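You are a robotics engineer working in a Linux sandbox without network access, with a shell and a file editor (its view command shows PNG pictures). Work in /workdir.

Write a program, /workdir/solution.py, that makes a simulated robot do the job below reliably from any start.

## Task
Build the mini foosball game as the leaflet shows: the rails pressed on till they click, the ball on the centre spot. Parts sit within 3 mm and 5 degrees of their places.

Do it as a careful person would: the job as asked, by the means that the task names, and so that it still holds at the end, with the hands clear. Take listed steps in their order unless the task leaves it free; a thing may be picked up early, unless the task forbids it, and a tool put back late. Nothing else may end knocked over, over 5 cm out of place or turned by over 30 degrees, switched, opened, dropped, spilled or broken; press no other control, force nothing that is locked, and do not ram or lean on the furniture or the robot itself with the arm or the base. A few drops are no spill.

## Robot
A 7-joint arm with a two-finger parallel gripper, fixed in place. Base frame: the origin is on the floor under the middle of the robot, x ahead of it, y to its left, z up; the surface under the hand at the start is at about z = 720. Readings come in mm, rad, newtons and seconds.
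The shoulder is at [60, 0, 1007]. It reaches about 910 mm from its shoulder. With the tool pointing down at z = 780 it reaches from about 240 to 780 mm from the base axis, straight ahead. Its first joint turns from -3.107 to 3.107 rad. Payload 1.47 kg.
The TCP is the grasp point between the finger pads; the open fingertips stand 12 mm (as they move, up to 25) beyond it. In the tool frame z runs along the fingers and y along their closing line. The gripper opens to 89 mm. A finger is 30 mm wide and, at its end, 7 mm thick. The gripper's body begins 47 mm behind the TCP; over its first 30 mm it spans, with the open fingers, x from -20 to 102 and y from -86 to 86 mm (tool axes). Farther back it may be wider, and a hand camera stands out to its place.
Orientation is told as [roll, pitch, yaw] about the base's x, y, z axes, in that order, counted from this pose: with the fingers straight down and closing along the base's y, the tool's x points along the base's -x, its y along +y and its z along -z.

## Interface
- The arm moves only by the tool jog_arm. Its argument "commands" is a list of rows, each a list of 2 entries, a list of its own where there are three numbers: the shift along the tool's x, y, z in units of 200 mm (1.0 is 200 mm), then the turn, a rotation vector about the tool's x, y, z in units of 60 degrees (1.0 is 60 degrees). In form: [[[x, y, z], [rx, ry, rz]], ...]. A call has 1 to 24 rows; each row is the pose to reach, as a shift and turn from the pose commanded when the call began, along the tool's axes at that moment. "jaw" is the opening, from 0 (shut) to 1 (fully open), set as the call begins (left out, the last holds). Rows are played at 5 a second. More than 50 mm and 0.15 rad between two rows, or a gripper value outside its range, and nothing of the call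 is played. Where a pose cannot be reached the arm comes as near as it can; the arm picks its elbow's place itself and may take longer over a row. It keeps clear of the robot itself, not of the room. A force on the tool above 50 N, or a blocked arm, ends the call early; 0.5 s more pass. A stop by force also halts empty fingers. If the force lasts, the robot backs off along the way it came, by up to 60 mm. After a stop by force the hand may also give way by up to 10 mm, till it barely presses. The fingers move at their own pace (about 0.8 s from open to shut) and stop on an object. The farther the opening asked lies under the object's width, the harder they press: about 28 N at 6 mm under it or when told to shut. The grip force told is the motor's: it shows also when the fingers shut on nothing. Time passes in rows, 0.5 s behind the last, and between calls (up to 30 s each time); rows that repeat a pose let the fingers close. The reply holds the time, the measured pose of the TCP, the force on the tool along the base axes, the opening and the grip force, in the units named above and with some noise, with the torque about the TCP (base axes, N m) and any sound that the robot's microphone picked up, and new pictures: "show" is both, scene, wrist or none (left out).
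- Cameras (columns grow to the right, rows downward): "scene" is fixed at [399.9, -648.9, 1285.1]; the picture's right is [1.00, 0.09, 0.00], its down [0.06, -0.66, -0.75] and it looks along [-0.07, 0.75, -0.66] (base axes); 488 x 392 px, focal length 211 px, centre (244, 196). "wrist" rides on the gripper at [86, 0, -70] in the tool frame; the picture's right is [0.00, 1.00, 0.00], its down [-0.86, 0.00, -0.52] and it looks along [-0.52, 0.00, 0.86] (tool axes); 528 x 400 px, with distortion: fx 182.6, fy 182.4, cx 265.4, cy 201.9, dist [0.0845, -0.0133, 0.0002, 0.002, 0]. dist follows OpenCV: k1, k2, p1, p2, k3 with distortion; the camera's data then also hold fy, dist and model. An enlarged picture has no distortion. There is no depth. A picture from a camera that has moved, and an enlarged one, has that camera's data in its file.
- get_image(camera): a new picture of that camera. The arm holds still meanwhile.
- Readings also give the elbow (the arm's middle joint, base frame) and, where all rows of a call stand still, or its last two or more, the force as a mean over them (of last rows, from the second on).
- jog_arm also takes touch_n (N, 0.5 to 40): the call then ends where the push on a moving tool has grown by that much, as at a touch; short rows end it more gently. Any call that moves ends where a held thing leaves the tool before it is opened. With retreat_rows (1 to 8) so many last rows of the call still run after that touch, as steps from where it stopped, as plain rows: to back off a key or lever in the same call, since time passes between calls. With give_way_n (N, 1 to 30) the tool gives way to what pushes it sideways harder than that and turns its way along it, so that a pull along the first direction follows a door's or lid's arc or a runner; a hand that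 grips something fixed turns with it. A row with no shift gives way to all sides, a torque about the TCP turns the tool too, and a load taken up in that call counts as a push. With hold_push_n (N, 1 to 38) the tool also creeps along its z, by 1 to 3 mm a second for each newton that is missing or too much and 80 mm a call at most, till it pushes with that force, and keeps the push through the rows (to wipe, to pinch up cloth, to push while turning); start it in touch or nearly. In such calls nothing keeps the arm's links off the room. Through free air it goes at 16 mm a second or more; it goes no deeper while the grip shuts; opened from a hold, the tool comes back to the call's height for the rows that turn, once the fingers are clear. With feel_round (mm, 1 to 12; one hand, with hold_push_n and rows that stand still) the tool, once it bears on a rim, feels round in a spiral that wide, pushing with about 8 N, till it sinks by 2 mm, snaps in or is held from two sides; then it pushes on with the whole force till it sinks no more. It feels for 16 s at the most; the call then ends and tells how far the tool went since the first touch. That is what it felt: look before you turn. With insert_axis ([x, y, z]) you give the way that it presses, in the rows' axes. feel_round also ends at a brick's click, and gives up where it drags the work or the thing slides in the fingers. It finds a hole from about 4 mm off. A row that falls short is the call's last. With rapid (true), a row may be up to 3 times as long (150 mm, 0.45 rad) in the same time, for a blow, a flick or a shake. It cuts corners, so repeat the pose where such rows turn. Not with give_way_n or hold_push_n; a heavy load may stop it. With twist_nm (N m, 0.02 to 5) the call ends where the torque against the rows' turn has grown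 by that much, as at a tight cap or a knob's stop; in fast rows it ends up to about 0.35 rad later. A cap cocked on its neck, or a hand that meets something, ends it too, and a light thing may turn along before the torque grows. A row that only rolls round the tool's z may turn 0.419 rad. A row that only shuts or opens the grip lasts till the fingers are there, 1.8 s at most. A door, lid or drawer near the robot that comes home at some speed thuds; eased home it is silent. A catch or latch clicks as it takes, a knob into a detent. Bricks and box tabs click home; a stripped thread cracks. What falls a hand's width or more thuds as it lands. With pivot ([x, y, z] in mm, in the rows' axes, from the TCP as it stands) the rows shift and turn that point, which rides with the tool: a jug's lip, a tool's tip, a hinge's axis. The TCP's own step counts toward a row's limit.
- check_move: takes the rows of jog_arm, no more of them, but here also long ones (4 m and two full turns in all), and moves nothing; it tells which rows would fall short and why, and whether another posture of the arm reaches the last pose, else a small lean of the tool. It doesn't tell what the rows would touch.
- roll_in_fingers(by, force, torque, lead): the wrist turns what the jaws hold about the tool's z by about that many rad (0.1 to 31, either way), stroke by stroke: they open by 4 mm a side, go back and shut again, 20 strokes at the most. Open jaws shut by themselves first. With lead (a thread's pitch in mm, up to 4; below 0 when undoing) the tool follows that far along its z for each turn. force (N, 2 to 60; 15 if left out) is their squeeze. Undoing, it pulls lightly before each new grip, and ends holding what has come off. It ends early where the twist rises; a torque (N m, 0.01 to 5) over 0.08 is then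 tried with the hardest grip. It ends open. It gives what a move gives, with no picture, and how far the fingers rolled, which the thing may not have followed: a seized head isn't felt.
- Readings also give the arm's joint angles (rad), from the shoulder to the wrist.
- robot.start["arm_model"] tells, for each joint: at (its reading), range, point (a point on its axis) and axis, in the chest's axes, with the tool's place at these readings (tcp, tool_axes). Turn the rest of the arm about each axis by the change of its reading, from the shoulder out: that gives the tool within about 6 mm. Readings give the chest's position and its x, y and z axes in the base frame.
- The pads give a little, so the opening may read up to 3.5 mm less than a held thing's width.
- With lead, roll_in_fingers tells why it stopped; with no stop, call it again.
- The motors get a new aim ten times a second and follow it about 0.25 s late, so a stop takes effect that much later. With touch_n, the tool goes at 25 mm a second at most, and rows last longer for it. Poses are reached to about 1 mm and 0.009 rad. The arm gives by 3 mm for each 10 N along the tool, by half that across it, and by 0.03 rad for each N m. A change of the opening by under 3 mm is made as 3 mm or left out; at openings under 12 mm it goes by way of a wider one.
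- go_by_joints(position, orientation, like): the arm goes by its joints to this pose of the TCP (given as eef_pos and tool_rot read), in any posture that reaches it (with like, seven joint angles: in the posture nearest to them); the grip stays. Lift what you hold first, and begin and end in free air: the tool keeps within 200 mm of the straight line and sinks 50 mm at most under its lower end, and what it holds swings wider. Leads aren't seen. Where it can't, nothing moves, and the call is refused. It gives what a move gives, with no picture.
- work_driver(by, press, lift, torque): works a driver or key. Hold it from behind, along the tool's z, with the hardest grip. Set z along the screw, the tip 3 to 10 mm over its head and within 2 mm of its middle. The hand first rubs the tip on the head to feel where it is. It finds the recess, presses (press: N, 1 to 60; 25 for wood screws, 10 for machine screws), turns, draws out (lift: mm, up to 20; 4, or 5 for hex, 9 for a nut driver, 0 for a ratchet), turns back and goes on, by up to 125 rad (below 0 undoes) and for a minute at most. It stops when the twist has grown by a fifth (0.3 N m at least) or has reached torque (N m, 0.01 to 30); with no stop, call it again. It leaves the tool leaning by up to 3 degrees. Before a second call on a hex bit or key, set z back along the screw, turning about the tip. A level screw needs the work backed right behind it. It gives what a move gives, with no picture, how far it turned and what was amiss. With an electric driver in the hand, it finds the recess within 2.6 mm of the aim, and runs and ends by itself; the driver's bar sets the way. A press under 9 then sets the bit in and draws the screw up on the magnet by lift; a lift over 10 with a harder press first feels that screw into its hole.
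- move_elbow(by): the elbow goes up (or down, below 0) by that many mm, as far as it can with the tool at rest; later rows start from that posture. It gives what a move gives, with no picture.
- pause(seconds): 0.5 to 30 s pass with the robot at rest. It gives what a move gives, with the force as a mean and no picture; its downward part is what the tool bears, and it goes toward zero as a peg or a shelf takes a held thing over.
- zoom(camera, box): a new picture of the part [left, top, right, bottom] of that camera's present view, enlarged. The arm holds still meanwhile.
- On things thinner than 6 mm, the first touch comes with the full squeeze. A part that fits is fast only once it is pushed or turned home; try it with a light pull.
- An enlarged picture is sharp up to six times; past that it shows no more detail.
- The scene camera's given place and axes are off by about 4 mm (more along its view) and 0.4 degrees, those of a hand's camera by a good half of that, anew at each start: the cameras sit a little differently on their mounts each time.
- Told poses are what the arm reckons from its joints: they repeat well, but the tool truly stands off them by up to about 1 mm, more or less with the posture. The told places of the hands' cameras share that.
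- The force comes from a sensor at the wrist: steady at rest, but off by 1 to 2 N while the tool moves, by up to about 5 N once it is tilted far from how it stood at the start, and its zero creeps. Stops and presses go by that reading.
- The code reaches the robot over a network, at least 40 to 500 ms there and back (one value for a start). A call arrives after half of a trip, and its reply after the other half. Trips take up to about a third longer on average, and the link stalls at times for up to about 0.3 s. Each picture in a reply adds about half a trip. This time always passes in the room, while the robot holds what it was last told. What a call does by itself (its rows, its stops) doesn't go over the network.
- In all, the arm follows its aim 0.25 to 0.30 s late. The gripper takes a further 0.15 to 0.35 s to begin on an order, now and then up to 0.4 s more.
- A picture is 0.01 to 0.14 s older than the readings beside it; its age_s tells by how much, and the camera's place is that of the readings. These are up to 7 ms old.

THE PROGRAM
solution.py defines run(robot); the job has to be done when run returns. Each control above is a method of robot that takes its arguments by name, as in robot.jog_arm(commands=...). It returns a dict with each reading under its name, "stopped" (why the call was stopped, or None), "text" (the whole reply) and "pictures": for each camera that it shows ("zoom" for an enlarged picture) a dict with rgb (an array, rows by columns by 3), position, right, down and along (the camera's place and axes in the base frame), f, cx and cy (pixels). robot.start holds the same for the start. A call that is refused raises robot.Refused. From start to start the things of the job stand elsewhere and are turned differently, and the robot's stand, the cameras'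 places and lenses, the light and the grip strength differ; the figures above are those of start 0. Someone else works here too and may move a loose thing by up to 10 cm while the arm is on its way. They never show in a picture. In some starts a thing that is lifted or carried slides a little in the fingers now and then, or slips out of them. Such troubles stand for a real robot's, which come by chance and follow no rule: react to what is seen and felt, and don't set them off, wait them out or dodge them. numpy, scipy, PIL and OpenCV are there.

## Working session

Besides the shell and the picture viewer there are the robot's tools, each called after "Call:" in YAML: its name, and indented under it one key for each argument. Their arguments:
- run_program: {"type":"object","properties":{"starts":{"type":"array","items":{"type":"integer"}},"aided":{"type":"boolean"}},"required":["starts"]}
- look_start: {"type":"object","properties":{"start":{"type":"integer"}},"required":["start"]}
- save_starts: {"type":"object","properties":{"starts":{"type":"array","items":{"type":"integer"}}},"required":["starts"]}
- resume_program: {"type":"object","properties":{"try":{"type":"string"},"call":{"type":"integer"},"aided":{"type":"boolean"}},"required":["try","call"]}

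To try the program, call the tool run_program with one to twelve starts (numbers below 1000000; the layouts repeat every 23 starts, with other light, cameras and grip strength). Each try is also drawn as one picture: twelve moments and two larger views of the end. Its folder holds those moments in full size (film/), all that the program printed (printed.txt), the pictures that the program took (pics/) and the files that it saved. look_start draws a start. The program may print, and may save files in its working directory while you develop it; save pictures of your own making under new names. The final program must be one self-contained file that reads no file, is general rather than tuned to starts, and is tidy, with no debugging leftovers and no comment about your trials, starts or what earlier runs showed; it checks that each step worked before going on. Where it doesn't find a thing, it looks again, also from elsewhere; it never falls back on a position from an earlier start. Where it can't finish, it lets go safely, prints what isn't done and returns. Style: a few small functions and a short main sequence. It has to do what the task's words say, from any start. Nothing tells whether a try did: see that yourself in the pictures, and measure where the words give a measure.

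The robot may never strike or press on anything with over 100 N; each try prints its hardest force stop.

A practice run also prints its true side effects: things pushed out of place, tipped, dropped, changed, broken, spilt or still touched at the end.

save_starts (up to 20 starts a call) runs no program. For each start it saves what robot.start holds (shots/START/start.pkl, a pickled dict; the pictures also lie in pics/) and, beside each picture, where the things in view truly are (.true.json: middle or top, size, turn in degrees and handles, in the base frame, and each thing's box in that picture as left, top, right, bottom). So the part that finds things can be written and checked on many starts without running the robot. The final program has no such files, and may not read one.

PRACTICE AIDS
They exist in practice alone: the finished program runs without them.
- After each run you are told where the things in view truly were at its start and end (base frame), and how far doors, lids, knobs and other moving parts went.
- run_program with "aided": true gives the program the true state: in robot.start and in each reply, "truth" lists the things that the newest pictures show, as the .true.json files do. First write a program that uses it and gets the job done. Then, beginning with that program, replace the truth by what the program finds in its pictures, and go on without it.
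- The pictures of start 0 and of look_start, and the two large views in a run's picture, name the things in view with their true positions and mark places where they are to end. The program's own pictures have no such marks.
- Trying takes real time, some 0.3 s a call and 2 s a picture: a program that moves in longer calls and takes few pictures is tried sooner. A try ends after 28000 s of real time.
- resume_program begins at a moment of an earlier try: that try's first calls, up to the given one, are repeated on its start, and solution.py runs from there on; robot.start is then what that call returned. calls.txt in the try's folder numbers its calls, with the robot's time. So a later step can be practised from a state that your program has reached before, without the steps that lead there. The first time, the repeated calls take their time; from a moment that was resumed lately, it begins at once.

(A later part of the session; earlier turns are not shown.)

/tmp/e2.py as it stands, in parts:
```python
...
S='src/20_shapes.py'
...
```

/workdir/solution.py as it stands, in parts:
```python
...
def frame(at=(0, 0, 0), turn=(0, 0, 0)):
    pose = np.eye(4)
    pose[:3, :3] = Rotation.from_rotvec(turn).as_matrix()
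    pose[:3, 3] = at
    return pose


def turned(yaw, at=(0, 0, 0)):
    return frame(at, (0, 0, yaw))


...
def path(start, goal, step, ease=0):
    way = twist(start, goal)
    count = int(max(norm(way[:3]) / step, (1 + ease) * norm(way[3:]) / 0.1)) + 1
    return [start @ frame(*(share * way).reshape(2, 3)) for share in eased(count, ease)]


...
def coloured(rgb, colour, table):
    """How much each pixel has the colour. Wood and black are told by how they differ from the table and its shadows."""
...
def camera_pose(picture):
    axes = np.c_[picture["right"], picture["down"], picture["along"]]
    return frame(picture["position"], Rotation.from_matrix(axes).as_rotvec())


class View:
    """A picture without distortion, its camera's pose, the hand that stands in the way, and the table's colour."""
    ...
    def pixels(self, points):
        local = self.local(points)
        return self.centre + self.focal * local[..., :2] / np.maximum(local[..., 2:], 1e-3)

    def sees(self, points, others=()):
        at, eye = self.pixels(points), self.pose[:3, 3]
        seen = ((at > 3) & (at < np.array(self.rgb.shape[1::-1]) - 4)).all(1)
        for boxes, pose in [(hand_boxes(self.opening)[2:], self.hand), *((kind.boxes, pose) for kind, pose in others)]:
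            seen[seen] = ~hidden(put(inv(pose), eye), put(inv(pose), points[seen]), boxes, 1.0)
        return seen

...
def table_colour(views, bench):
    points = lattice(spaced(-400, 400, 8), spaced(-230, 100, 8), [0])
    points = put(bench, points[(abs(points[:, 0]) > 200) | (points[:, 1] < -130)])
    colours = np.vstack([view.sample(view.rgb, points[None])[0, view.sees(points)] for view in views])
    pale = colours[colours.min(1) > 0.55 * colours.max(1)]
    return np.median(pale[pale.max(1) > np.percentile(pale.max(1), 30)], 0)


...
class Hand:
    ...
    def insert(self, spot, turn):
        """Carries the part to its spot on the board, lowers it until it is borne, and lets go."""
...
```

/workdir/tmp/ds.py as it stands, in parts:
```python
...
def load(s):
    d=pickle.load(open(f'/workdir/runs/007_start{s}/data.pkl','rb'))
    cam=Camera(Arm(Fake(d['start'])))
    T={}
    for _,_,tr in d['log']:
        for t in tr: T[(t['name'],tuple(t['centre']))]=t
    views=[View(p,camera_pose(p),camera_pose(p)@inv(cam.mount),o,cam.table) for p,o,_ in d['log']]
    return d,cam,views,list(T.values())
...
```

```bash
cd /workdir; cat src/60_world.py; ls; ls tmp | head -100
```

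```text
# ---------------------------------------------------------------- where things are

SEARCH_ORDER = (*WALLS, *RODS, *RAILS, POST, BALL)


class World:
    """The board, the parts that are built in (placed on the board) and the loose ones (placed in the room)."""

    def __init__(self, robot):
        self.arm = Arm(robot)
        self.camera = Camera(self.arm)
        self.board, self.built, self.loose, self.holders, self.surveys = None, [], [], [], 0

    def things(self, without=()):
        loose = [(shape, pose) for shape, pose in self.loose if not any(pose is other for other in without)]
        return [(BOARD, self.board), *((shape, self.board @ spot) for shape, spot in self.built), *loose]

    def obstacles(self, without=()):
        """Points on the known parts and their holders, on the board's rim and on the leaflet's stand behind it."""
        behind = lattice(spaced(-LEAFLET_HALF, LEAFLET_HALF, 12), [LEAFLET_FOOT], spaced(0, 270, 12))
        behind[:, 1] += LEAFLET_SLOPE * behind[:, 2]
        parts = [put(pose, shape.points) for shape, pose in self.things(without)[1:]]
        return np.vstack([put(self.bench(), behind), put(self.board, RIM), *self.holders, *parts])

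    def forget(self, shape, pose):
        self.loose = [(kind, other) for kind, other in self.loose if kind is not shape or apart(shape, pose, other) > 5]

    def bench(self):
        """Axes under the board's middle, with y away from the robot."""
        away = self.board[:3, 1] @ (self.board[:3, 3] - self.arm.shoulder)
        return self.board @ turned(PI * (away < 0), (0, 0, -24))

    def steps(self):
        """The leaflet's steps; of two like parts, the one on the robot's side comes first."""
        facing = inv(self.board) @ raised(self.bench(), 24)
        return [(shape, facing @ spot if len(shape.twins) > 1 else spot) for shape, spot in STEPS]

    def view_of(self, target, spin, away, lean=0.0):
        with suppress(Trouble):
            self.arm.travel(self.camera.stance(np.array(target), spin, away, lean))
        return self.camera.look()

    def find_board(self):
        """Looks where the scene camera suggests, and then all along the robot's front."""
        scene = Search(BOARD, [self.camera.scene()], frame(self.arm.shoulder), (-750, -750), (750, 750), cell=8.0)
        bearing = self.arm.polar(self.arm.pose)[0]
        front = [turned(bearing + turn, self.arm.shoulder) @ frame((520, 0, 0)) for turn in (0, 0.7, -0.7)]
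        for spot in (scene.guesses()[0], *front):
            view = self.view_of((*spot[:2, 3], TABLE), 0, 380)
            rating, pose = Search(BOARD, [view], spot, (-350, -350), (350, 350), cell=5.0).rated(4)[0]
            if rating > BOARD.least / (2 if self.built else 1):
                self.board = pose
                self.arm.turning_radius = self.arm.polar(self.board)[1] - 70
                return
        raise Trouble("the board was not found")

    def calibrate(self):
        """Finds how the camera truly sits on the hand, from the board seen in several directions."""
        marks, seen = BOARD.edges[::10, :3], []
        for spin, away, lean in ((0, 200, 0.3), (1.2, 230, 0), (2.5, 230, 0.15), (0, 260, -0.2), (-1.5, 230, 0)):
            view = self.view_of(self.board[:3, 3], spin, away, lean)
            pose = fit(BOARD, self.board, [view], (16, 16, 0, 0, 0, 0.05))[0]
            pose, support = fit(BOARD, pose, [view], (2, 2, 8, 0.015, 0.015, 0.01))
            if support > 0.45:
                shown = marks[view.sees(put(pose, marks))]
                seen.append((view, shown, view.pixels(put(pose, shown))))

        def misses(values):
            error, board = frame(values[:3], values[3:6]), self.board @ turned(values[9], values[6:9])
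            pixels = [view.pixels(put(view.pose @ inv(view.pose @ error) @ board, shown)) - at
                      for view, shown, at in seen]
            return np.r_[0.3 * np.vstack(pixels).ravel(), values[:3] / 3, values[3:6] / 0.007, values[8] / 0.5]

        if len(seen) < 3:
            raise Trouble("the board was not seen well enough")
        values = least_squares(misses, np.zeros(10), x_scale="jac", loss="soft_l1").x
        self.camera.mount = self.camera.mount @ frame(values[:3], values[3:6])
        self.board = self.board @ turned(values[9], values[6:9])
        self.camera.table = table_colour([view for view, _, _ in seen], self.bench())

    def track_board(self, view, held=(), shift=4):
        """Measures the board anew in a close view."""
        others = [*self.things()[1:], *held]
        pose, support = fit(BOARD, self.board, [view], (shift, shift, 1.5, 0, 0, shift / 200), others=others)
        if support < 0.5:
            raise Trouble("the board is not where it was")
        self.board = pose

    def check_board(self):
        """Measures the board from above, after finding it anew if it has been moved; returns that view."""
        for _ in range(3):
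            view = self.view_of(self.board[:3, 3], 0, 230)
            with suppress(Trouble):
                self.track_board(view, shift=16)
                return view
            self.find_board()
        raise Trouble("the board was not seen well enough")

    def survey(self):
        """Looks over the whole bench from both sides, each time from other places, and lists the loose parts."""
        bench, views, side = self.bench(), [], (-1) ** self.surveys
        for spin, y, order in ((0, -50, 1), (2.6 * side, -130, -1)):
            views += [self.view_of(put(bench, (x - 40 * (side < 0), y, 0)), spin, 360)
                      for x in np.linspace(-500, 460, 7)[::order]]
        self.loose, self.surveys = [], self.surveys + 1
        space = views, bench, (-760, -400), (760, 300)
        for shape in SEARCH_ORDER:
            missing = sum(kind is shape for kind, _ in STEPS) - sum(kind is shape for kind, _ in self.built)
            if missing:
                self.loose += [(shape, pose) for pose in Search(shape, *space, self.things(), 4.0).find(missing)]
        self.holders = self.holders or [put(level(pose), RACK if shape in RODS else STAND) for shape, pose in self.loose
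                                        if shape is SIDE_WALL or shape in RODS and abs(pose[2, 3] - TABLE - 49) < 3]
        return space

    def known(self, shape):
        return [pose for kind, pose in self.loose if kind is shape]

    def locate(self, shape):
        """Finds a part of which none is known to stand: where one was seen lying, or else on the whole bench."""
        for attempt in range(3):
            space = attempt and self.survey()
            guesses = self.known(shape)
            for pose in guesses[:1]:
                self.forget(shape, pose)
            if space and not guesses:
                guesses = Search(shape, *space, self.things(), 4.0).candidates(self.obstacles())
            if self.identify(shape, guesses):
                return self.known(shape)[-1:]
        raise Trouble("it was not found")

    def review(self, shape, pose, views):
        """Notes where a loose part is now, which may have been pushed or knocked over."""
        self.forget(shape, pose)
        rating, seen = measure(shape, pose, views, 8, self.things(), not upright(pose))
        if rating < 1.3 * shape.least:
            found = Search(shape, views, pose, (-200, -200), (200, 200), self.things()).find()
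            seen = next((other for other in found if rating < shape.least / 2 or apart(shape, pose, other) < 60), pose)
        self.loose.append((shape, seen))

    def search_near(self, shape, spot):
        """Looks round about for a part that has been moved or has fallen; returns its pose in a list, if found."""
        bench = self.bench()
        x, y = np.clip(put(inv(bench), spot)[:2], (-600, -220), (600, 30))
        views = [self.view_of(put(bench, (x + shift, y, 0)), spin, 320)
                 for spin, shift in ((0, -120), (0, 120), (1.3, 0), (2.6, 120), (2.6, -120))]
        for kind, pose in self.loose:
            if norm((put(pose, kind.filling) - spot)[:, :2], axis=1).min() < 160:
                self.review(kind, pose, views)
        search = Search(shape, views, bench, (x - 320, -380), (x + 320, 240), self.things())
        return self.identify(shape, search.candidates(self.obstacles()))

    def identify(self, shape, guesses):
        """Looks closely at guesses from three sides; the one that proves truest is noted and returned in a list."""
        best, found = shape.least / 2, None
        for pose in guesses:
            views = []
            for spin in (-2.1, 0, 2.1):
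                with suppress(Trouble):
                    self.arm.travel(self.camera.stance(put(pose, shape.corners).mean(0), spin, 200, slope=0.6), jaw=1)
                views += self.camera.study(shape, pose, 400)
            for shift in (8, 2):
                rating, pose = measure(shape, pose, views, shift, self.things(), fallen=True)
            if rating > best:
                best, found = rating, pose
            if rating > shape.least:
                break
        if found is None:
            return []
        self.loose.append((shape, raised(found, max(0, TABLE - put(found, shape.points)[:, 2].min()))))
        return self.known(shape)[-1:]

    def inspect(self, shape, spot):
        """Measures a part against the board, from above and from beside; returns its pose, if it is about there."""
        arm, views = self.arm, []
        for side in (0, 70):
            arm.line(max((arm.pose @ frame((0, way, 0)) for way in (-side, side)), key=arm.spare_reach))
            views.append(self.camera.look())
            self.track_board(views[-1], [(shape, self.board @ spot)])
            views[-1].pose, views[-1].hand = inv(self.board) @ views[-1].pose, inv(self.board) @ views[-1].hand
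        fits = [fit(shape, spot, views, (shift, shift, shift, 5 * turn, turn, turn), others=self.built)
                for shift, turn in ((2, 0.01), (8, 0.05))]
        pose, support = max(fits[0], (fits[1][0], fits[1][1] - 0.03), key=lambda result: result[1])
        if support < 0.3:
            raise Trouble("it is not seen in its place")
        return self.board @ pose

    def strays(self):
        """The steps of those rods that have been pushed out of place again; they no longer count as built."""
        views = [self.check_board(), self.view_of(self.board[:3, 3], 1.5, 220)]
        rods = [(shape, spot) for shape, spot in self.built if shape in RODS]
        self.built = [(shape, spot) for shape, spot in self.built if shape not in RODS]
        fits = [fit(shape, self.board @ spot, views, shape.play(3), others=self.things()) for shape, spot in rods]
        sound = [support > 0.45 and seated(shape, pose, self.board @ spot)
                 for (shape, spot), (pose, support) in zip(rods, fits)]
        self.built += [step for step, good in zip(rods, sound) if good]
        return [step for step, good in zip(rods, sound) if not good]


__pycache__
build.sh
dbg
ed.py
fits.pkl
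lg.sh
log.txt
pics
runs
shots
sm.sh
sm2.sh
solution.py
src
src_019
src_023
src_024b
src_025
src_026
src_027
src_028
src_029
src_030
src_031
src_032
src_035
start0
tmp
tr.sh
a.png
a.txt
a0.txt
a1.txt
after1.txt
after2.txt
b.png
b.txt
b0.txt
b1.txt
base.py
before1.txt
before2.txt
black.pkl
c.png
c0.txt
c1.txt
cal.pkl
cal0.npy
calib0.py
ds.py
e0.txt
e1.py
e1.txt
e2.py
e28.py
e30.py
e31.py
e32.py
e34.py
inhand.py
m.png
m1.py
m2.py
meas.py
mktc.py
mont.py
near.py
nearlist.txt
o.png
others.txt
p00.png
p01.png
p02.png
p03.png
p04.png
p05.png
p06.png
p07.png
p08.png
p09.png
p10.png
pic.py
poses.pkl
posts.txt
rf.py
rod.png
rod.py
rodfit.py
rv.py
s.png
sv
t1.py
t2.py
t20.py
t21.py
t22.py
t23.py
t24.py
t25.py
t26.py
t27.py
t28.py
t29.py
t3.py
t30.py
t31.py
t32.py
t33.py
t34.py
t35.py
t36.py
t37.py
t4.py
t40.py
t40_new.txt
t40a.txt
t40b.txt
t41.py
t42.py
t43.py
t44.py
t45.py
t46.py
t47.py
t48.py
t49.py
t5.py
t50.py
t6.py
```

```bash
cd /workdir; cat src/90_run.py; sed -n '1,400p' src/20_shapes.py | grep -n -B2 -A30 "class Rounded"; grep -n -A4 "^BALL\|^SPHERE" src/20_shapes.py; cat src/45_fit.py; cat build.sh
```

```text
# ---------------------------------------------------------------- the job

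def draw_board(world, hand):
    """Draws the board nearer by its first side wall, if the place of the other is out of reach."""
    arm, out = world.arm, put(world.bench(), (0, 87, 0))[:2] - world.arm.shoulder[:2]
    if norm(out) < REACH + 10:
        return
    shift = frame((*(out * (REACH / norm(out) - 1)), 0))
    for shape, pose in world.loose:
        if clearance(shape, pose, BOARD, shift @ world.board) < 12:
            *_, pose, grip, goal = plan(hand, shape, [pose], [shift @ pose], [*shape.holds, *shape.spares])
            hand.grasp(shape, pose, grip, not upright(pose))
            hand.set_down(goal)
            world.loose.append((shape, goal))
    wall = world.board @ world.built[-1][1]
    *_, pose, grip, _ = plan(hand, SIDE_WALL, [wall], [shift @ wall], SIDE_WALL.holds[:1])
    hand.shape, hand.width = SIDE_WALL, grip.width
    arm.travel(pose @ grip.tool @ frame(-60 * UP), jaw=grip.opening / FULL_OPENING)
    arm.reach(pose @ grip.tool, 5)
    arm.jaws(0)
    before = arm.pose
    arm.line(shift @ before, 4, touch_n=30)
    world.board = frame((*(arm.pose - before)[:2, 3], 0)) @ world.board
    hand.let_go()
    world.check_board()


def advance(world, hand, shape, spot, found):
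    """Builds a part in, or else drags it clear or sets it down the better way up. Tells where it is then.

    If a fallen part lies too close to a like one that still stands, that one is taken first.
    """
    goal, standing = world.board @ spot, list(filter(upright, world.known(shape)))
    move = next_move(hand, shape, found or standing, goal)
    if found and move.effort > CRAMPED / 2 and (not upright(found[0]) or shape in RAILS):
        beside = [pose for pose in standing if pose is not found[0] and clearance(shape, found[0], shape, pose) < 25]
        other = next_move(hand, shape, beside, goal)
        if other.cost < AWKWARD:
            move, found = other, []
        elif move.effort > CRAMPED and (shift := clearing(hand, shape, found[0])).any():
            hand.drag(shape, found[0], shift)
            return frame(shift) @ found[0]
    if move.cost > IMPOSSIBLE:
        raise Trouble("the hand cannot get at it")
    hand.grasp(shape, move.pose, move.grip, bool(found))
    if shape in RODS and any(kind in RAILS for kind, _ in world.built):
        hand.ease(goal)
    elif seated(shape, move.goal, goal):
        hand.insert(inv(world.board) @ move.goal, 0.03 if found else 0.005)
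    else:
        hand.set_down(move.goal)
        return at_rest(shape, move.goal)
    return world.inspect(shape, spot)


def build(world, hand, shape, spot, found=()):
    """Brings one part to its spot. Whenever a check fails, the part is found anew and taken again."""
    reason = "it does not sit right"
    for _ in range(16):
        if not found and not any(map(upright, world.known(shape))):
            found = world.locate(shape)
        if found and seated(shape, found[0], world.board @ spot):
            world.forget(shape, found[0])
            return world.built.append((shape, spot))
        for rod, place in world.strays() if shape in (*RAILS, BALL) else ():
            build(world, hand, rod, place, world.identify(rod, [world.board @ place]))
        try:
            hand.shape = shape
            if shape is SIDE_WALL and world.built[-1][0] is SIDE_WALL:
                draw_board(world, hand)
            pose = advance(world, hand, shape, spot, found)
            if seated(shape, pose, world.board @ spot):
                return world.built.append((shape, spot))
            found = world.identify(shape, [pose]) or world.search_near(shape, pose[:3, 3])
        except Trouble as trouble:
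            reason, last_seen = trouble, hand.give_up()
            world.check_board()
            found = world.search_near(hand.shape, last_seen)
            found = found if hand.shape is shape else []
    raise Trouble(reason)


def run(robot):
    world = World(robot)
    hand, done = Hand(world), 0
    try:
        world.arm.straighten()
        world.find_board()
        world.calibrate()
        world.survey()
        for shape, spot in world.steps():
            clicks = world.arm.clicks
            build(world, hand, shape, spot)
            if shape in RAILS:
                hand.press(spot, clicks)
            done += 1
    except Trouble as trouble:
        print(f"Stopped: {trouble}. Not done: {', '.join(shape.name for shape, _ in STEPS[done:])}.")
        hand.give_up()
    with suppress(Trouble):
        world.arm.line(world.arm.aloft(raised(world.arm.pose, 70)))
103-
104-
105:class Rounded(Shape):
106-    """A part without sharp edges, made of (colour, points on a convex body) pairs."""
107-
108-    def __init__(self, name, bodies, **features):
109-        self.bodies = [points for _, points in bodies]
110-        margins = [min(np.sort(np.ptp(points, axis=0))[:2] * (0.3, 0.15)) for points in self.bodies]
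111-        cores = [(colour, np.array([points.min(0) + margin, points.max(0) - margin]))
112-                 for (colour, points), margin in zip(bodies, margins)]
113-        super().__init__(name, cores, **features)
114-
115-    def outline(self, eye):
116-        rows = []
117-        for points in self.bodies:
118-            ahead = unit(points.mean(0) - eye)
119-            one = unit(np.cross(ahead, (0.3, 0.5, 0.1)))
120-            rays = (points - eye) @ np.c_[one, np.cross(ahead, one), ahead]
121-            loop = points[cv2.convexHull(np.float32(rays[:, :2] / rays[:, 2:]), returnPoints=False).ravel()]
122-            rows += [segment(*ends) for ends in zip(loop, np.roll(loop, 1, 0))]
123-        rows = np.vstack(rows)
124-        return rows[~hidden(eye, rows[:, :3], self.boxes, 0)]
125-
126-
127-def make_board():
128-    lines = [((-130, y), (130, y)) for y in (-80.7, 80.7)] + [((x, -78), (x, 78)) for x in (-132, 132)]
129-    for side in (-1, 1):
130-        lines += [((0, side * 26), (0, side * 78)), ((side * 105.1, -30), (side * 105.1, 30))]
131-        lines += [((side * 107, y), (side * 130, y)) for y in (-32.5, 32.5)]
132-    marks = [circle((0, 0, 0.6), radius, UP, 36) for radius in (21.4, 23.6, 6.3)]
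133-    for (start, end), side in product(lines, (-1.1, 1.1)):
134-        aside = side * unit(np.cross(UP, (*np.subtract(end, start), 0))) + 0.6 * UP
135-        marks.append(segment(aside + (*start, 0), aside + (*end, 0)))
220:SPHERE = lathe([(10 * np.cos(angle), 10 * np.sin(angle)) for angle in spaced(0, PI, 0.2)], 2)
221:BALL = Rounded("ball", [("yellow", SPHERE)], turns=12, rests=[(14, 0), (10, 0), (34, 0)], entry=50,
222-               holds=[Hold((-14 * lean, 0, -4.5 - 4 * lean), 20, leans=[lean]) for lean in (0, 0.18, 0.36, 0.54)])
223-WALLS, RAILS = (SIDE_WALL, RED_WALL, BLUE_WALL), (LONG_RAIL, SHORT_RAIL)
224-RODS = (RED_THREE, BLUE_THREE, RED_TWO, BLUE_TWO)
225-RIM = fill([box(172, (y, y), (-24, 4)) for y in (-105, 105)] + [box((x, x), 105, (-24, 4)) for x in (-172, 172)])
# ---------------------------------------------------------------- measuring by edges

def edges_near(view, shape, pose, reach, others):
    """The outline's points in view, the way across them, and the picture's edges along that way."""
    eye = view.pose[:3, 3]
    rows = shape.outline(put(inv(pose), eye))
    points, along = put(pose, rows[:, :3]), rows[:, 3:] @ pose[:3, :3].T
    across = np.cross(along, unit(points - eye))
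    keep = (norm(across, axis=1) > 0.3) & view.sees(points, others)
    if keep.sum() < 8:
        return None
    points, along, across = points[keep], along[keep], unit(across[keep])
    pixel = np.median(view.local(points)[:, 2]) / view.focal
    count = int(reach / (0.7 * pixel)) + 6
    offsets = np.arange(-count, count + 1) * 0.7 * pixel
    lines = points[:, None] + offsets[:, None] * across[:, None]
    profile = sum(view.sample(view.rgb, lines + k * pixel * along[:, None]) for k in (-1.5, 0, 1.5)) / 3
    slope = norm(np.sqrt(profile[:, 2:] + 20) - np.sqrt(profile[:, :-2] + 20), axis=2)
    before, here, after = slope[:, :-2], slope[:, 1:-1], slope[:, 2:]
    peaks = np.where((here > before) & (here >= after), here, 0)
    where = offsets[2:-2] + 0.35 * pixel * (before - after) / np.minimum(before - 2 * here + after, -1e-6)
    best = np.argsort(-peaks, axis=1)[:, :8]
    strength = np.take_along_axis(peaks, best, 1) ** 2
    return (points, across, np.take_along_axis(where, best, 1), strength / (strength + 0.4),
            np.full(len(points), pixel))


class Matching:
    """Outline points and the edges near them. A step of the pose moves the points by lever @ step."""

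    def __init__(self, lever, where, weights, pixel):
        self.lever, self.where, self.weights, self.pixel = lever, where, weights, pixel

    def match(self, steps, slack):
        """After each step: the edge that suits each point best, and how well."""
        blur = np.maximum(slack * norm(self.lever, axis=1), 0.7 * self.pixel + 0.1)[:, None]
        match = self.weights * np.exp(-0.5 * ((self.where - (steps @ self.lever.T)[..., None]) / blur) ** 2)
        return self.where[np.arange(len(blur)), match.argmax(-1)], match.max(-1)

    def best(self, steps, slack, count=1):
        score = self.match(steps, slack)[1].mean(1) - 0.003 * (steps ** 2).sum(1)
        return steps[np.argsort(-score)[:count]]

    def refine(self, steps, slacks, moved=0):
        for slack in slacks:
            edge, match = self.match(steps, slack)
            trust = self.lever.T * (match / (self.pixel + 0.2) ** 2)[:, None] * min(1, 100 / len(self.pixel))
            pull = trust @ edge[..., None] - np.reshape(moved, (-1, 1))
            steps = np.linalg.solve(trust @ self.lever + np.eye(6), pull)[..., 0]
        return steps

    def search(self):
        """The step, within the whole spread, that lays most of the outline on edges."""
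        some = slice(None, None, len(self.lever) // 250 + 1)
        rough = Matching(self.lever[some], self.where[some], self.weights[some], self.pixel[some])
        steps = rough.best(np.random.default_rng(0).uniform(-1, 1, (1500, 6)), 0.08, 40)
        steps = rough.refine(np.vstack([steps, np.zeros((1, 6))]), (0.1, 0.06, 0.06, 0.03, 0.03, 0, 0))
        step = self.best(steps, 0)
        for axis in np.eye(6)[self.lever.any(0)]:
            step = self.best(np.vstack([step, step + (np.linspace(-1, 1, 61)[:, None] - step) * axis]), 0.02)
        return step


def fit(shape, pose, views, spread, axes=None, others=()):
    """Moves the pose onto the edges in the views; returns it and the share of its outline that is seen.

    spread: how far off the pose may be, along and about the given axes (by default its own).
    """
    axes, spread = (pose if axes is None else axes), np.array(spread, float)
    start, moved = pose, np.zeros(6)
    reach = spread[:3].max() + spread[3:].max() * shape.size
    for share in (1, 0.2, 0.05):
        found = [edges_near(view, shape, pose, reach * share + 0.5, others) for view in views]
        if not any(found):
            return start, 0.0
        points, across, *edges = map(np.concatenate, zip(*filter(None, found)))
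        across = across @ axes[:3, :3]
        matching = Matching(np.c_[across, np.cross(put(inv(axes), points), across)] * spread, *edges)
        step = matching.refine(matching.search() if share == 1 else np.zeros((1, 6)), (0.02, 0, 0, 0), moved)
        moved = moved + step[0]
        pose = axes @ frame(*(moved * spread).reshape(2, 3)) @ inv(axes) @ start
    return pose, matching.match(step, 0)[1].mean()


#!/bin/bash
cd /workdir; cat src/[0-9]*.py "$@" > solution.py; python3 -m py_compile solution.py
```

```bash
cd /workdir; ls -t tmp/*.py | head -12; ls dbg; awk '$4=="zoom"{printf "%s ", $1}' runs/036_start324/calls.txt
```

```text
tmp/t50.py
tmp/t49.py
tmp/t40.py
tmp/e34.py
tmp/t48.py
tmp/e32.py
tmp/t47.py
tmp/e31.py
tmp/t46.py
tmp/e30.py
tmp/t45.py
tmp/t44.py
collect.py
drop.py
knock.py
log.py
noise.py
odds.py
rodlook.py
shove.py
stop4.py
z.py
6 8 10 12 15 18 21 23 25 27 29 31 33 36 38 40 42 44 46 48 52 54 59 60 62 63 64 73 75 77 79 84 85 87 88 89 100 102 104 106 111 112 114 115 116 127 129 131 133 138 139 141 142 143 152 154 156 158 163 164 165 167 168 169 170 181 183 185 187 192 193 194 196 197 198 199 210 212 214 216 221 222 223 225 226 227 228 237 239 241 243 248 249 250 252 253 254 255 266 268 271 273 277 278 279 281 282 283 284 293 295 298 300 305 306 307 309 310 311 312 323 325 327 329 334 335 336 338 339 340 341 352 354 356 358 363 364 365 367 368 369 370 378 380 382 384 387 389 394 395 396 398 399 400 401 409 411 423 425 428 430 435 436 437 439 440 441 442 453 455 467 469 472 474 479 480 481 483 484 485 486 495 497 511 513 516 518 522 523 524 526 527 528 529 537 539 552 554 556 558 560 562 564 567 569 571 573 575 579 581 585 588 591 595 599 601 603 605 607 609 614 616 618 620 622 624 628 633 636 639 643 646 649 
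```

```bash
cd /workdir; cat runs/036_start324/pics/$(ls runs/036_start324/pics | grep zoom.json | head -1); echo; python3 tmp/pic.py 0.6 036_start324:18,21,23,25,27,29,31,33,36,38,40,42,44,46,48; cp tmp/o.png tmp/a.png;  python3 tmp/pic.py 0.45 036_start324:552,554,556,558,560,562,564,567,569,571,573,575,579,581,585,588,591,595,599,601,603,605,607,609,614,616,618,620,622,624,628,633,636,639,643,646,649; cp tmp/o.png tmp/b.png; sed -n 1,104p src/20_shapes.py
```

```text
{"position": [611.9, 201.8, 1101.0], "right": [0.3463, -0.938, -0.0096], "down": [-0.8026, -0.3015, 0.5147], "along": [-0.4857, -0.1706, -0.8573], "f": 256.5, "cx": 266.9, "cy": 264.2, "age_s": 0.066}
# ---------------------------------------------------------------- the parts

def segment(start, end):
    """Rows of (point, direction) along a line."""
    start, end = np.array(start, float), np.array(end, float)
    length = norm(end - start)
    shares = spaced(0, 1, 0.4 / length ** 0.45)[:, None]
    return np.c_[start + shares * (end - start), np.tile((end - start) / length, (len(shares), 1))]


def circle(centre, radius, axis, count=24):
    one = unit(np.cross(axis, (0.3, 0.5, 0.1)))
    angles = spaced(0, 2 * PI, 2 * PI / count)[:, None]
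    spokes = np.cos(angles) * one + np.sin(angles) * np.cross(axis, one)
    return np.c_[centre + radius * spokes, np.cross(axis, spokes)]


def prism(rim, axis, half):
    """The edges of a flat outline drawn out along an axis."""
    loops = [np.insert(np.array(rim, float), axis, end, 1) for end in (-half, half)]
    sides = [ends for loop in loops for ends in zip(loop, np.roll(loop, 1, 0))]
    return np.vstack([segment(*ends) for ends in (*zip(*loops), *sides)])


def creases(boxes):
    """The edges of a union of boxes, without the seams between flush faces."""
    found = []
    for solid, axis, (i, j) in product(boxes, range(3), product((0, 1), repeat=2)):
        across = np.roll(np.eye(3), -axis, 0)[1:]
        corner = solid[i] * across[0] + solid[j] * across[1]
        rows = segment(*(corner + np.eye(3)[axis] * solid[end] for end in (0, 1)))
        filled = sum(distance(rows[:, :3] + 0.2 * np.dot(signs, across), boxes) < 0
                     for signs in product((-1, 1), repeat=2))
        found.append(rows[filled % 2 == 1])
    return np.vstack(found)


def lathe(profile, axis=0):
    """Points on a turned body, from pairs of (place along the axis, radius)."""
    return np.vstack([circle(np.eye(3)[axis] * at, radius, np.eye(3)[axis], 20)[:, :3] for at, radius in profile])


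def rounded(solid, radius):
    """Points on a box with rounded edges."""
    ways = unit(lattice(*[(0, 1)] * 3)[1:])
    return np.vstack([np.where(signs, solid[1] + radius * (ways - 1), solid[0] - radius * (ways - 1))
                      for signs in product((0, 1), repeat=3)])


Hold = namedtuple("Hold", "tip width turn flips leans dislike", defaults=[(0, 0, 0), (0, PI), 0.18 * np.r_[-4:5], 0])
Hold.__doc__ = """Where the fingertips take a part, its width there, and how the hand may be turned and leaned.
In the turned axes the fingers close along y and come from z."""
SIDES = [(PI / 2, 0, 0), (-PI / 2, 0, 0)]


class Shape:
    """A kind of part. Its x runs along it and its z is up in the game.

    solids: (colour, box) pairs; edges: those of the solids if none are given;
    turns: in how many turns about z it is the same; alike: turns about its middle that look much the same;
    rests: the ways it is laid out, as (height over the table, pitch); least: the rating from which it counts as found;
    holds: for building it in; entry: how high over its place it meets its guides; tight: it goes between two posts;
    spares and stages: further holds for when it has fallen, and where it is then set down, as (place, yaw, roll).
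    """

    def __init__(self, name, solids, edges=None, turns=1, alike=(), middle=0, rests=((0, 0),), least=0.15,
                 holds=(), entry=68, tight=False, spares=(), stages=()):
        self.name, self.least, self.entry, self.tight = name, least, entry, tight
        self.holds, self.spares, self.middle = holds, spares, frame(middle * UP)
        self.stages = [turned(yaw, at) @ frame(turn=(roll, 0, 0)) @ inv(self.middle) for at, yaw, roll in stages]
        self.rests = [frame((0, 0, TABLE + height), (0, pitch, 0)) for height, pitch in rests]
        self.alike = [frame(middle * UP, turn) @ frame(-middle * UP) for turn in ((0, 0, 0), *alike)]
        self.twins = [turned(2 * PI * k / turns) for k in range(turns)]
        self.solids, self.boxes = solids, np.array([solid for _, solid in solids])
        self.edges = creases(self.boxes) if edges is None else edges
        self.size = norm(self.edges[:, :3], axis=1).max()
        self.corners = lattice(*np.c_[self.edges[:, :3].min(0), self.edges[:, :3].max(0)])
        self.filling = fill(self.boxes)
        self.points, self.probes = np.vstack([self.edges[:, :3], self.filling]), self.make_probes()

    def make_probes(self):
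        """Rows of (point, weight) for each colour: just inside it, and just beside it."""
        random, probes = np.random.default_rng(0), {}
        ways = np.tile(np.vstack([np.eye(3)[:2], -np.eye(3)[:2]] * 3 + [UP, -UP]), (3, 1))
        for colour in sorted({colour for colour, _ in self.solids if colour}):
            own = np.array([solid for name, solid in self.solids if name == colour])
            sizes, rows = np.prod(own[:, 1] - own[:, 0], axis=1), []
            for way, (low, high) in zip(ways, own[random.choice(len(own), len(ways), p=sizes / sizes.sum())]):
                ray = low + random.uniform(0.25, 0.75, 3) * (high - low) + np.arange(-3, 400)[:, None] * way
                gaps = distance(ray, own)
                out = np.argmax(gaps > 8)
                rows += [(*ray[np.flatnonzero(gaps[:out] < 0)[-1] - 2], 1), (*ray[out], -1)]
            probes[colour] = np.array(rows) / (1, 1, 1, len(ways))
        return probes

    def play(self, shift):
        """How far the part may be off in all six ways, if its middle is off by the shift."""
        extent = np.ptp(self.corners, axis=0)
        return np.r_[[shift] * 3, np.minimum(0.25, 1.5 * shift / np.maximum(np.roll(extent, 1), np.roll(extent, 2)))]

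    def outline(self, eye):
        return self.edges[~hidden(eye, self.edges[:, :3], self.boxes, -0.1)]
```

View /workdir/tmp/a.png

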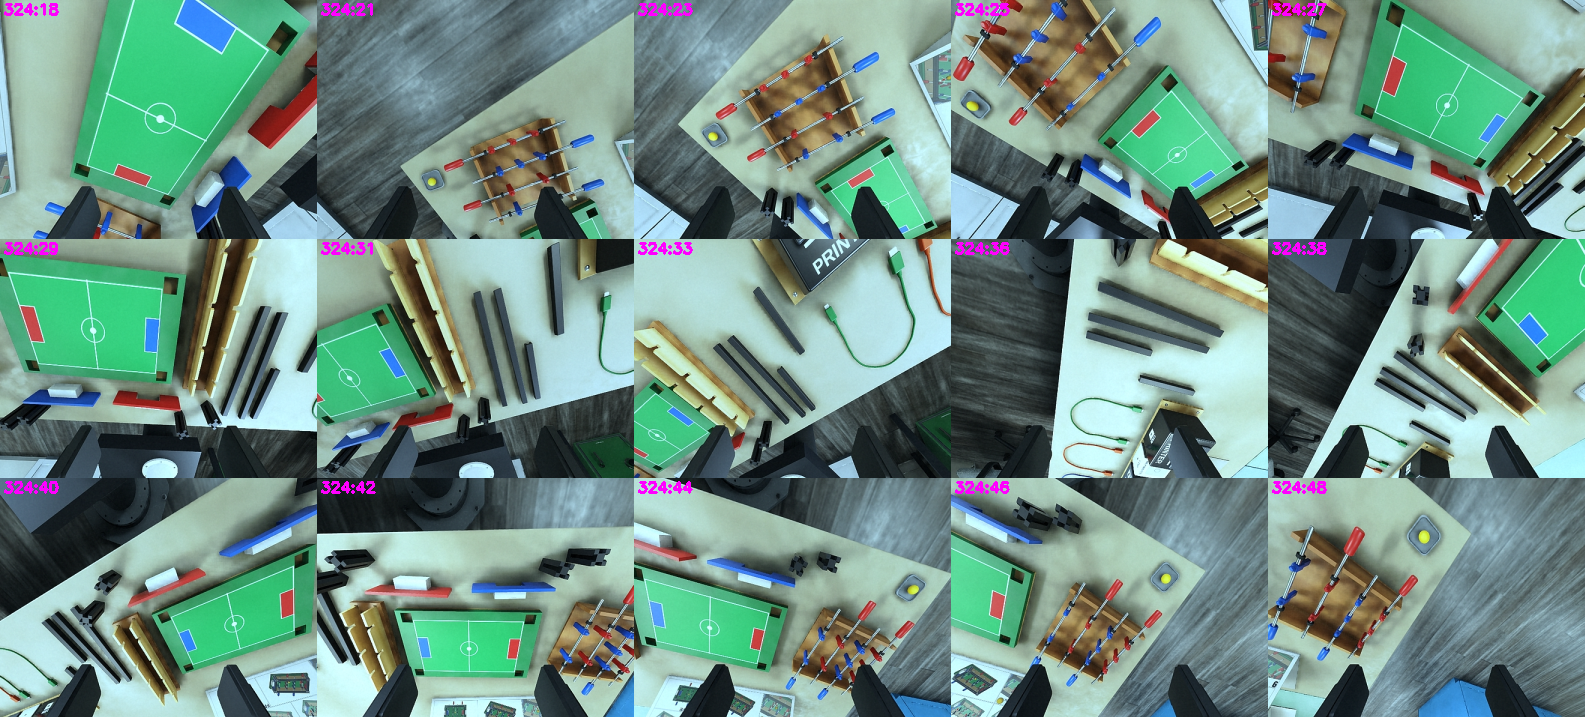

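View /workdir/tmp/b.png

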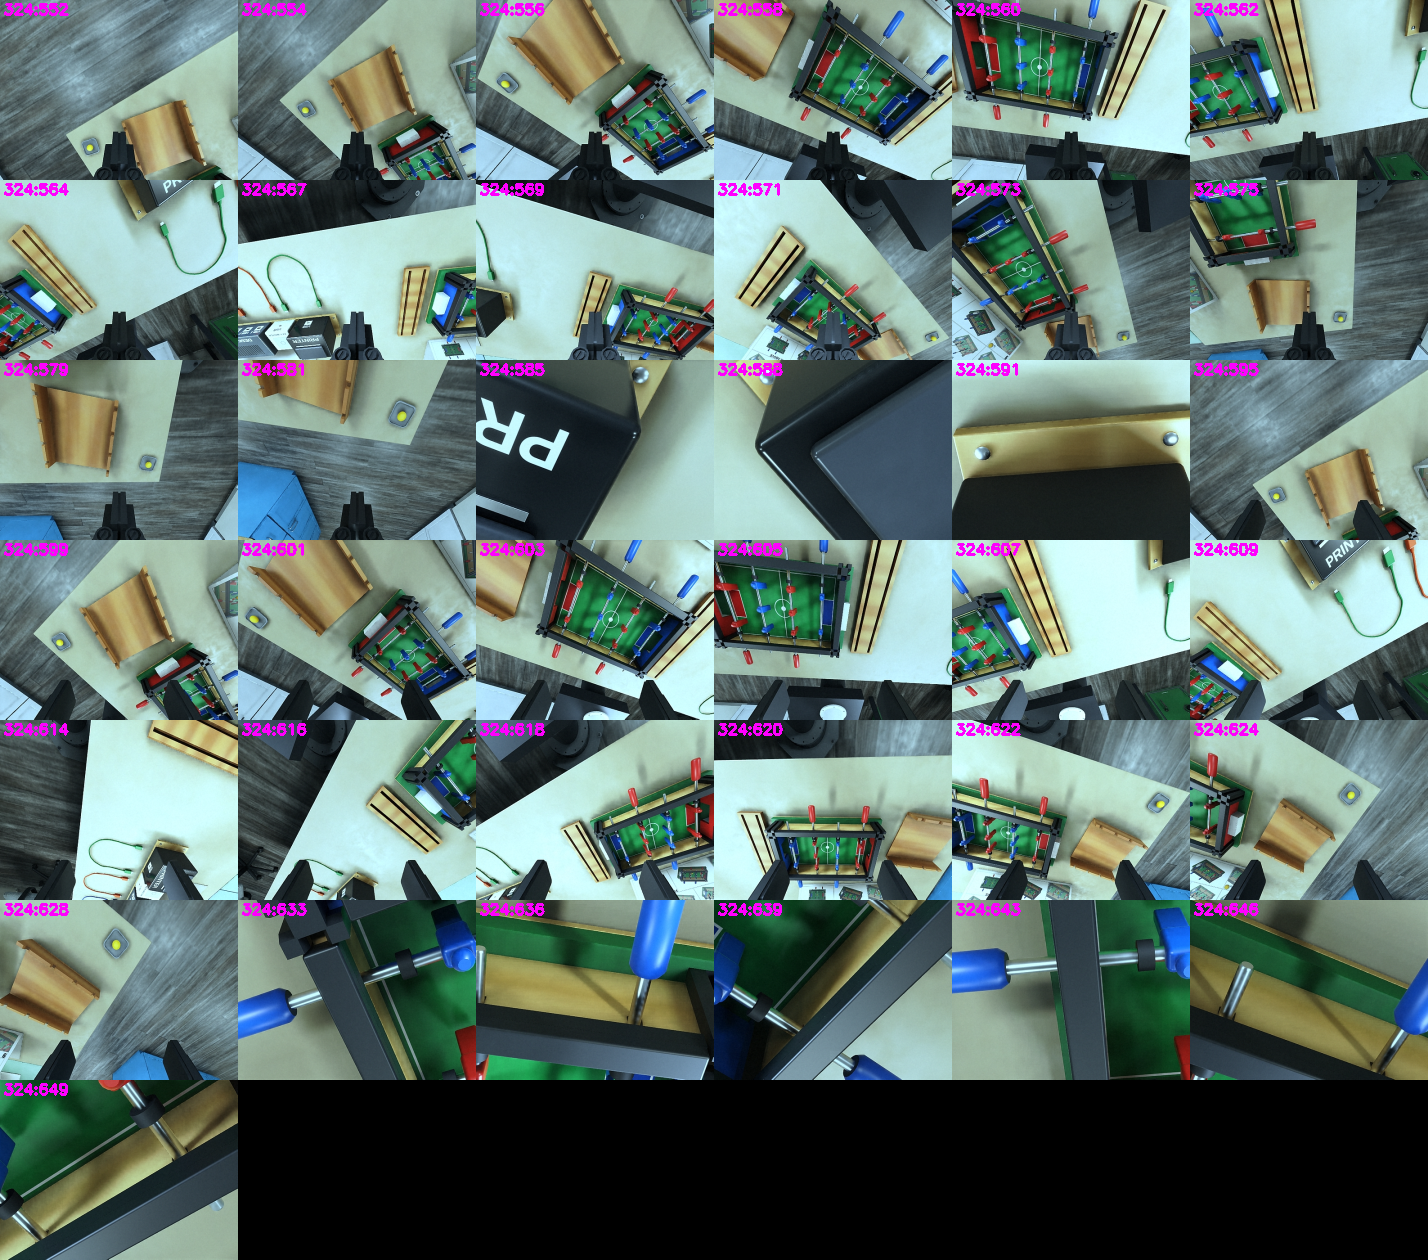

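```bash
cd /workdir; cat > tmp/t51.py <<'E'
import sys,glob,json,cv2,numpy as np
sys.path.insert(0,'/workdir')
import solution as S
from PIL import Image
# ball at start, board middle and yaw, from the truth printed after run 036
T={324:((303,593),(513,160,-92)),325:((357,561),(521,94,-88)),328:((317,551),(555,112,89)),329:((-24,629),(399,399,-41)),
330:((306,489),(539,102,-89)),331:((316,646),(505,218,-91)),332:((-57,628),(408,461,-46)),333:((349,660),(560,202,-90))}
def views(R,lo,hi,table=None):
    fs=sorted(glob.glob(R+'/pics/*_zoom.png'),key=lambda f:int(f.split('/')[-1].split('_')[0]))[lo:hi]
    out=[]
    for f in fs:
        p=json.load(open(f[:-4]+'.json')); p['rgb']=np.array(Image.open(f).convert('RGB'))
        pose=S.camera_pose(p)
        mount=S.frame((86,0,-70),S.Rotation.from_matrix(np.c_[[0,1,0],[-.857,0,-.515],[-.515,0,.857]]).as_rotvec())
        out.append(S.View(p,pose,pose@S.inv(mount),88.8,np.full(3,170,np.float32)))
    return out
if __name__=='__main__':
  for s,(b,B) in T.items():
    V=views(f'runs/036_start{s}',0,20); board=S.turned(np.radians(B[2]),(B[0],B[1],744))
    away=board[:3,1]@(board[:3,3]-(60,0,1007)); bench=board@S.turned(np.pi*(away<0),(0,0,-24))
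    tab=S.table_colour(V[1:6],bench); px=[]
    for v in V[6:]:
        P=np.array([[*b,734.]])
        if v.sees(P)[0]:
            x,y=np.rint(v.pixels(P)[0]).astype(int); px.append(v.rgb[y-3:y+4,x-3:x+4].reshape(-1,3))
    px=np.vstack(px)[None]; h=cv2.cvtColor(px,cv2.COLOR_RGB2HSV)[0]
    print(s,'table',tab.round(),'ball',np.median(px[0],0).round(),'hue',np.percentile(h[:,0],[10,50,90]).round(1),'sat',np.percentile(h[:,1],[10,50,90]).round(2),'share',S.coloured(px,'yellow',tab).mean().round(2))
E
python3 tmp/t51.py; ls shots | wc -l; ls shots/* | head; ls runs | cut -c1-3 | uniq -c | tr '\n' ' '
```

```text
324 table [151. 168. 156.] ball [208. 235.  66.] hue [63.8 70.  73.2] sat [0.64 0.72 0.81] share 0.12
325 table [200. 179. 148.] ball [245. 221.  81.] hue [48.1 50.8 52.8] sat [0.57 0.67 0.8 ] share 0.91
328 table [180. 166. 141.] ball [255. 236.  63.] hue [44.5 54.5 59.9] sat [0.66 0.75 0.84] share 0.95
329 table [173. 158. 120.] ball [230. 207.  49.] hue [46.1 52.4 55.3] sat [0.66 0.78 0.88] share 0.99
330 table [138. 131. 112.] ball [216. 204.  62.] hue [48.  54.7 56.6] sat [0.55 0.72 0.86] share 0.88
331 table [186. 170. 141.] ball [254. 249. 108.] hue [51.7 58.5 60. ] sat [0.41 0.57 0.83] share 0.55
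332 table [163. 149. 134.] ball [232. 202.  47.] hue [46.5 50.3 51.7] sat [0.7  0.8  0.86] share 1.0
333 table [191. 176. 145.] ball [235. 215.  81.] hue [44.7 52.5 55. ] sat [0.55 0.65 0.83] share 0.84
23
shots/0:
pics
start.pkl

shots/1:
pics
start.pkl

shots/10:
pics
      1 003       1 004       1 005       3 006      10 007       1 008       1 009       1 010       1 011       2 012       1 013       1 014       1 015       1 016       1 017       3 018       4 019       1 020       1 021       1 022       9 023       8 024       8 025       8 026       8 027       8 028       8 029      12 030      12 031      12 032       9 033       6 034      12 035      11 036 
```

```bash
cd /workdir; ls shots/0/pics; python3 -c "
import json;d=json.load(open('shots/0/pics/'+[f for f in __import__('os').listdir('shots/0/pics') if 'true' in f][0]));print(json.dumps(d)[:700])"; cat tmp/truth.py; nproc; free -g | head -2
```

```text
000_scene.json
000_scene.png
000_scene.true.json
000_wrist.json
000_wrist.png
000_wrist.true.json
{"time_s": 0.0, "things": [{"name": "game board", "centre": [551.0, 156.0, 732.0], "size": [344.0, 210.0, 24.0], "yaw": -83.0, "tilt": 0, "foot_top_z": [720.0, 744.0], "box": [117, 115, 323, 238]}, {"name": "corner post", "centre": [366.0, 381.0, 762.0], "size": [24.0, 24.0, 84.0], "yaw": -63.0, "tilt": 0, "foot_top_z": [720.0, 804.0], "box": [363, 44, 426, 85]}, {"name": "corner post", "centre": [300.0, 31.0, 762.0], "size": [24.0, 24.0, 84.0], "yaw": -37.0, "tilt": 0, "foot_top_z": [720.0, 804.0], "box": [63, -8, 130, 24]}, {"name": "corner post", "centre": [394.0, 175.0, 762.0], "size": [24.0, 24.0, 84.0], "yaw": 71.0, "tilt": 0, "foot_top_z": [720.0, 804.0], "box": [217, 83, 247, 113]}, 
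import json,pickle
for s in range(23):
    d=pickle.load(open(f'shots/{s}/start.pkl','rb'))
    T={}
    for c in ('scene','wrist'):
        for t in json.load(open(f'shots/{s}/pics/000_{c}.true.json'))['things']:
            T[(t['name'],tuple(t['centre']))]=t
    print('==',s,d['eef_pos'],d['tool_rot'],d['chest position'],'J',d['joint angles'],'scene',d['pictures']['scene']['position'],d['pictures']['scene']['f'],'wf',d['pictures']['wrist']['f'],d['pictures']['wrist']['rgb'].shape)
    print('  ','; '.join(f"{t['name'].replace('-player rod','').replace(' goal wall','G').replace('corner post','P').replace('side wall','SW').replace(' rail','R')} {[int(x) for x in t['centre']]} {int(t['yaw'])}"+(f" tilt{t['tilt']}" if t['tilt'] else '') for t in T.values()))
2
               total        used        free      shared  buff/cache   available
Mem:               3           0           3           0           0           3
```

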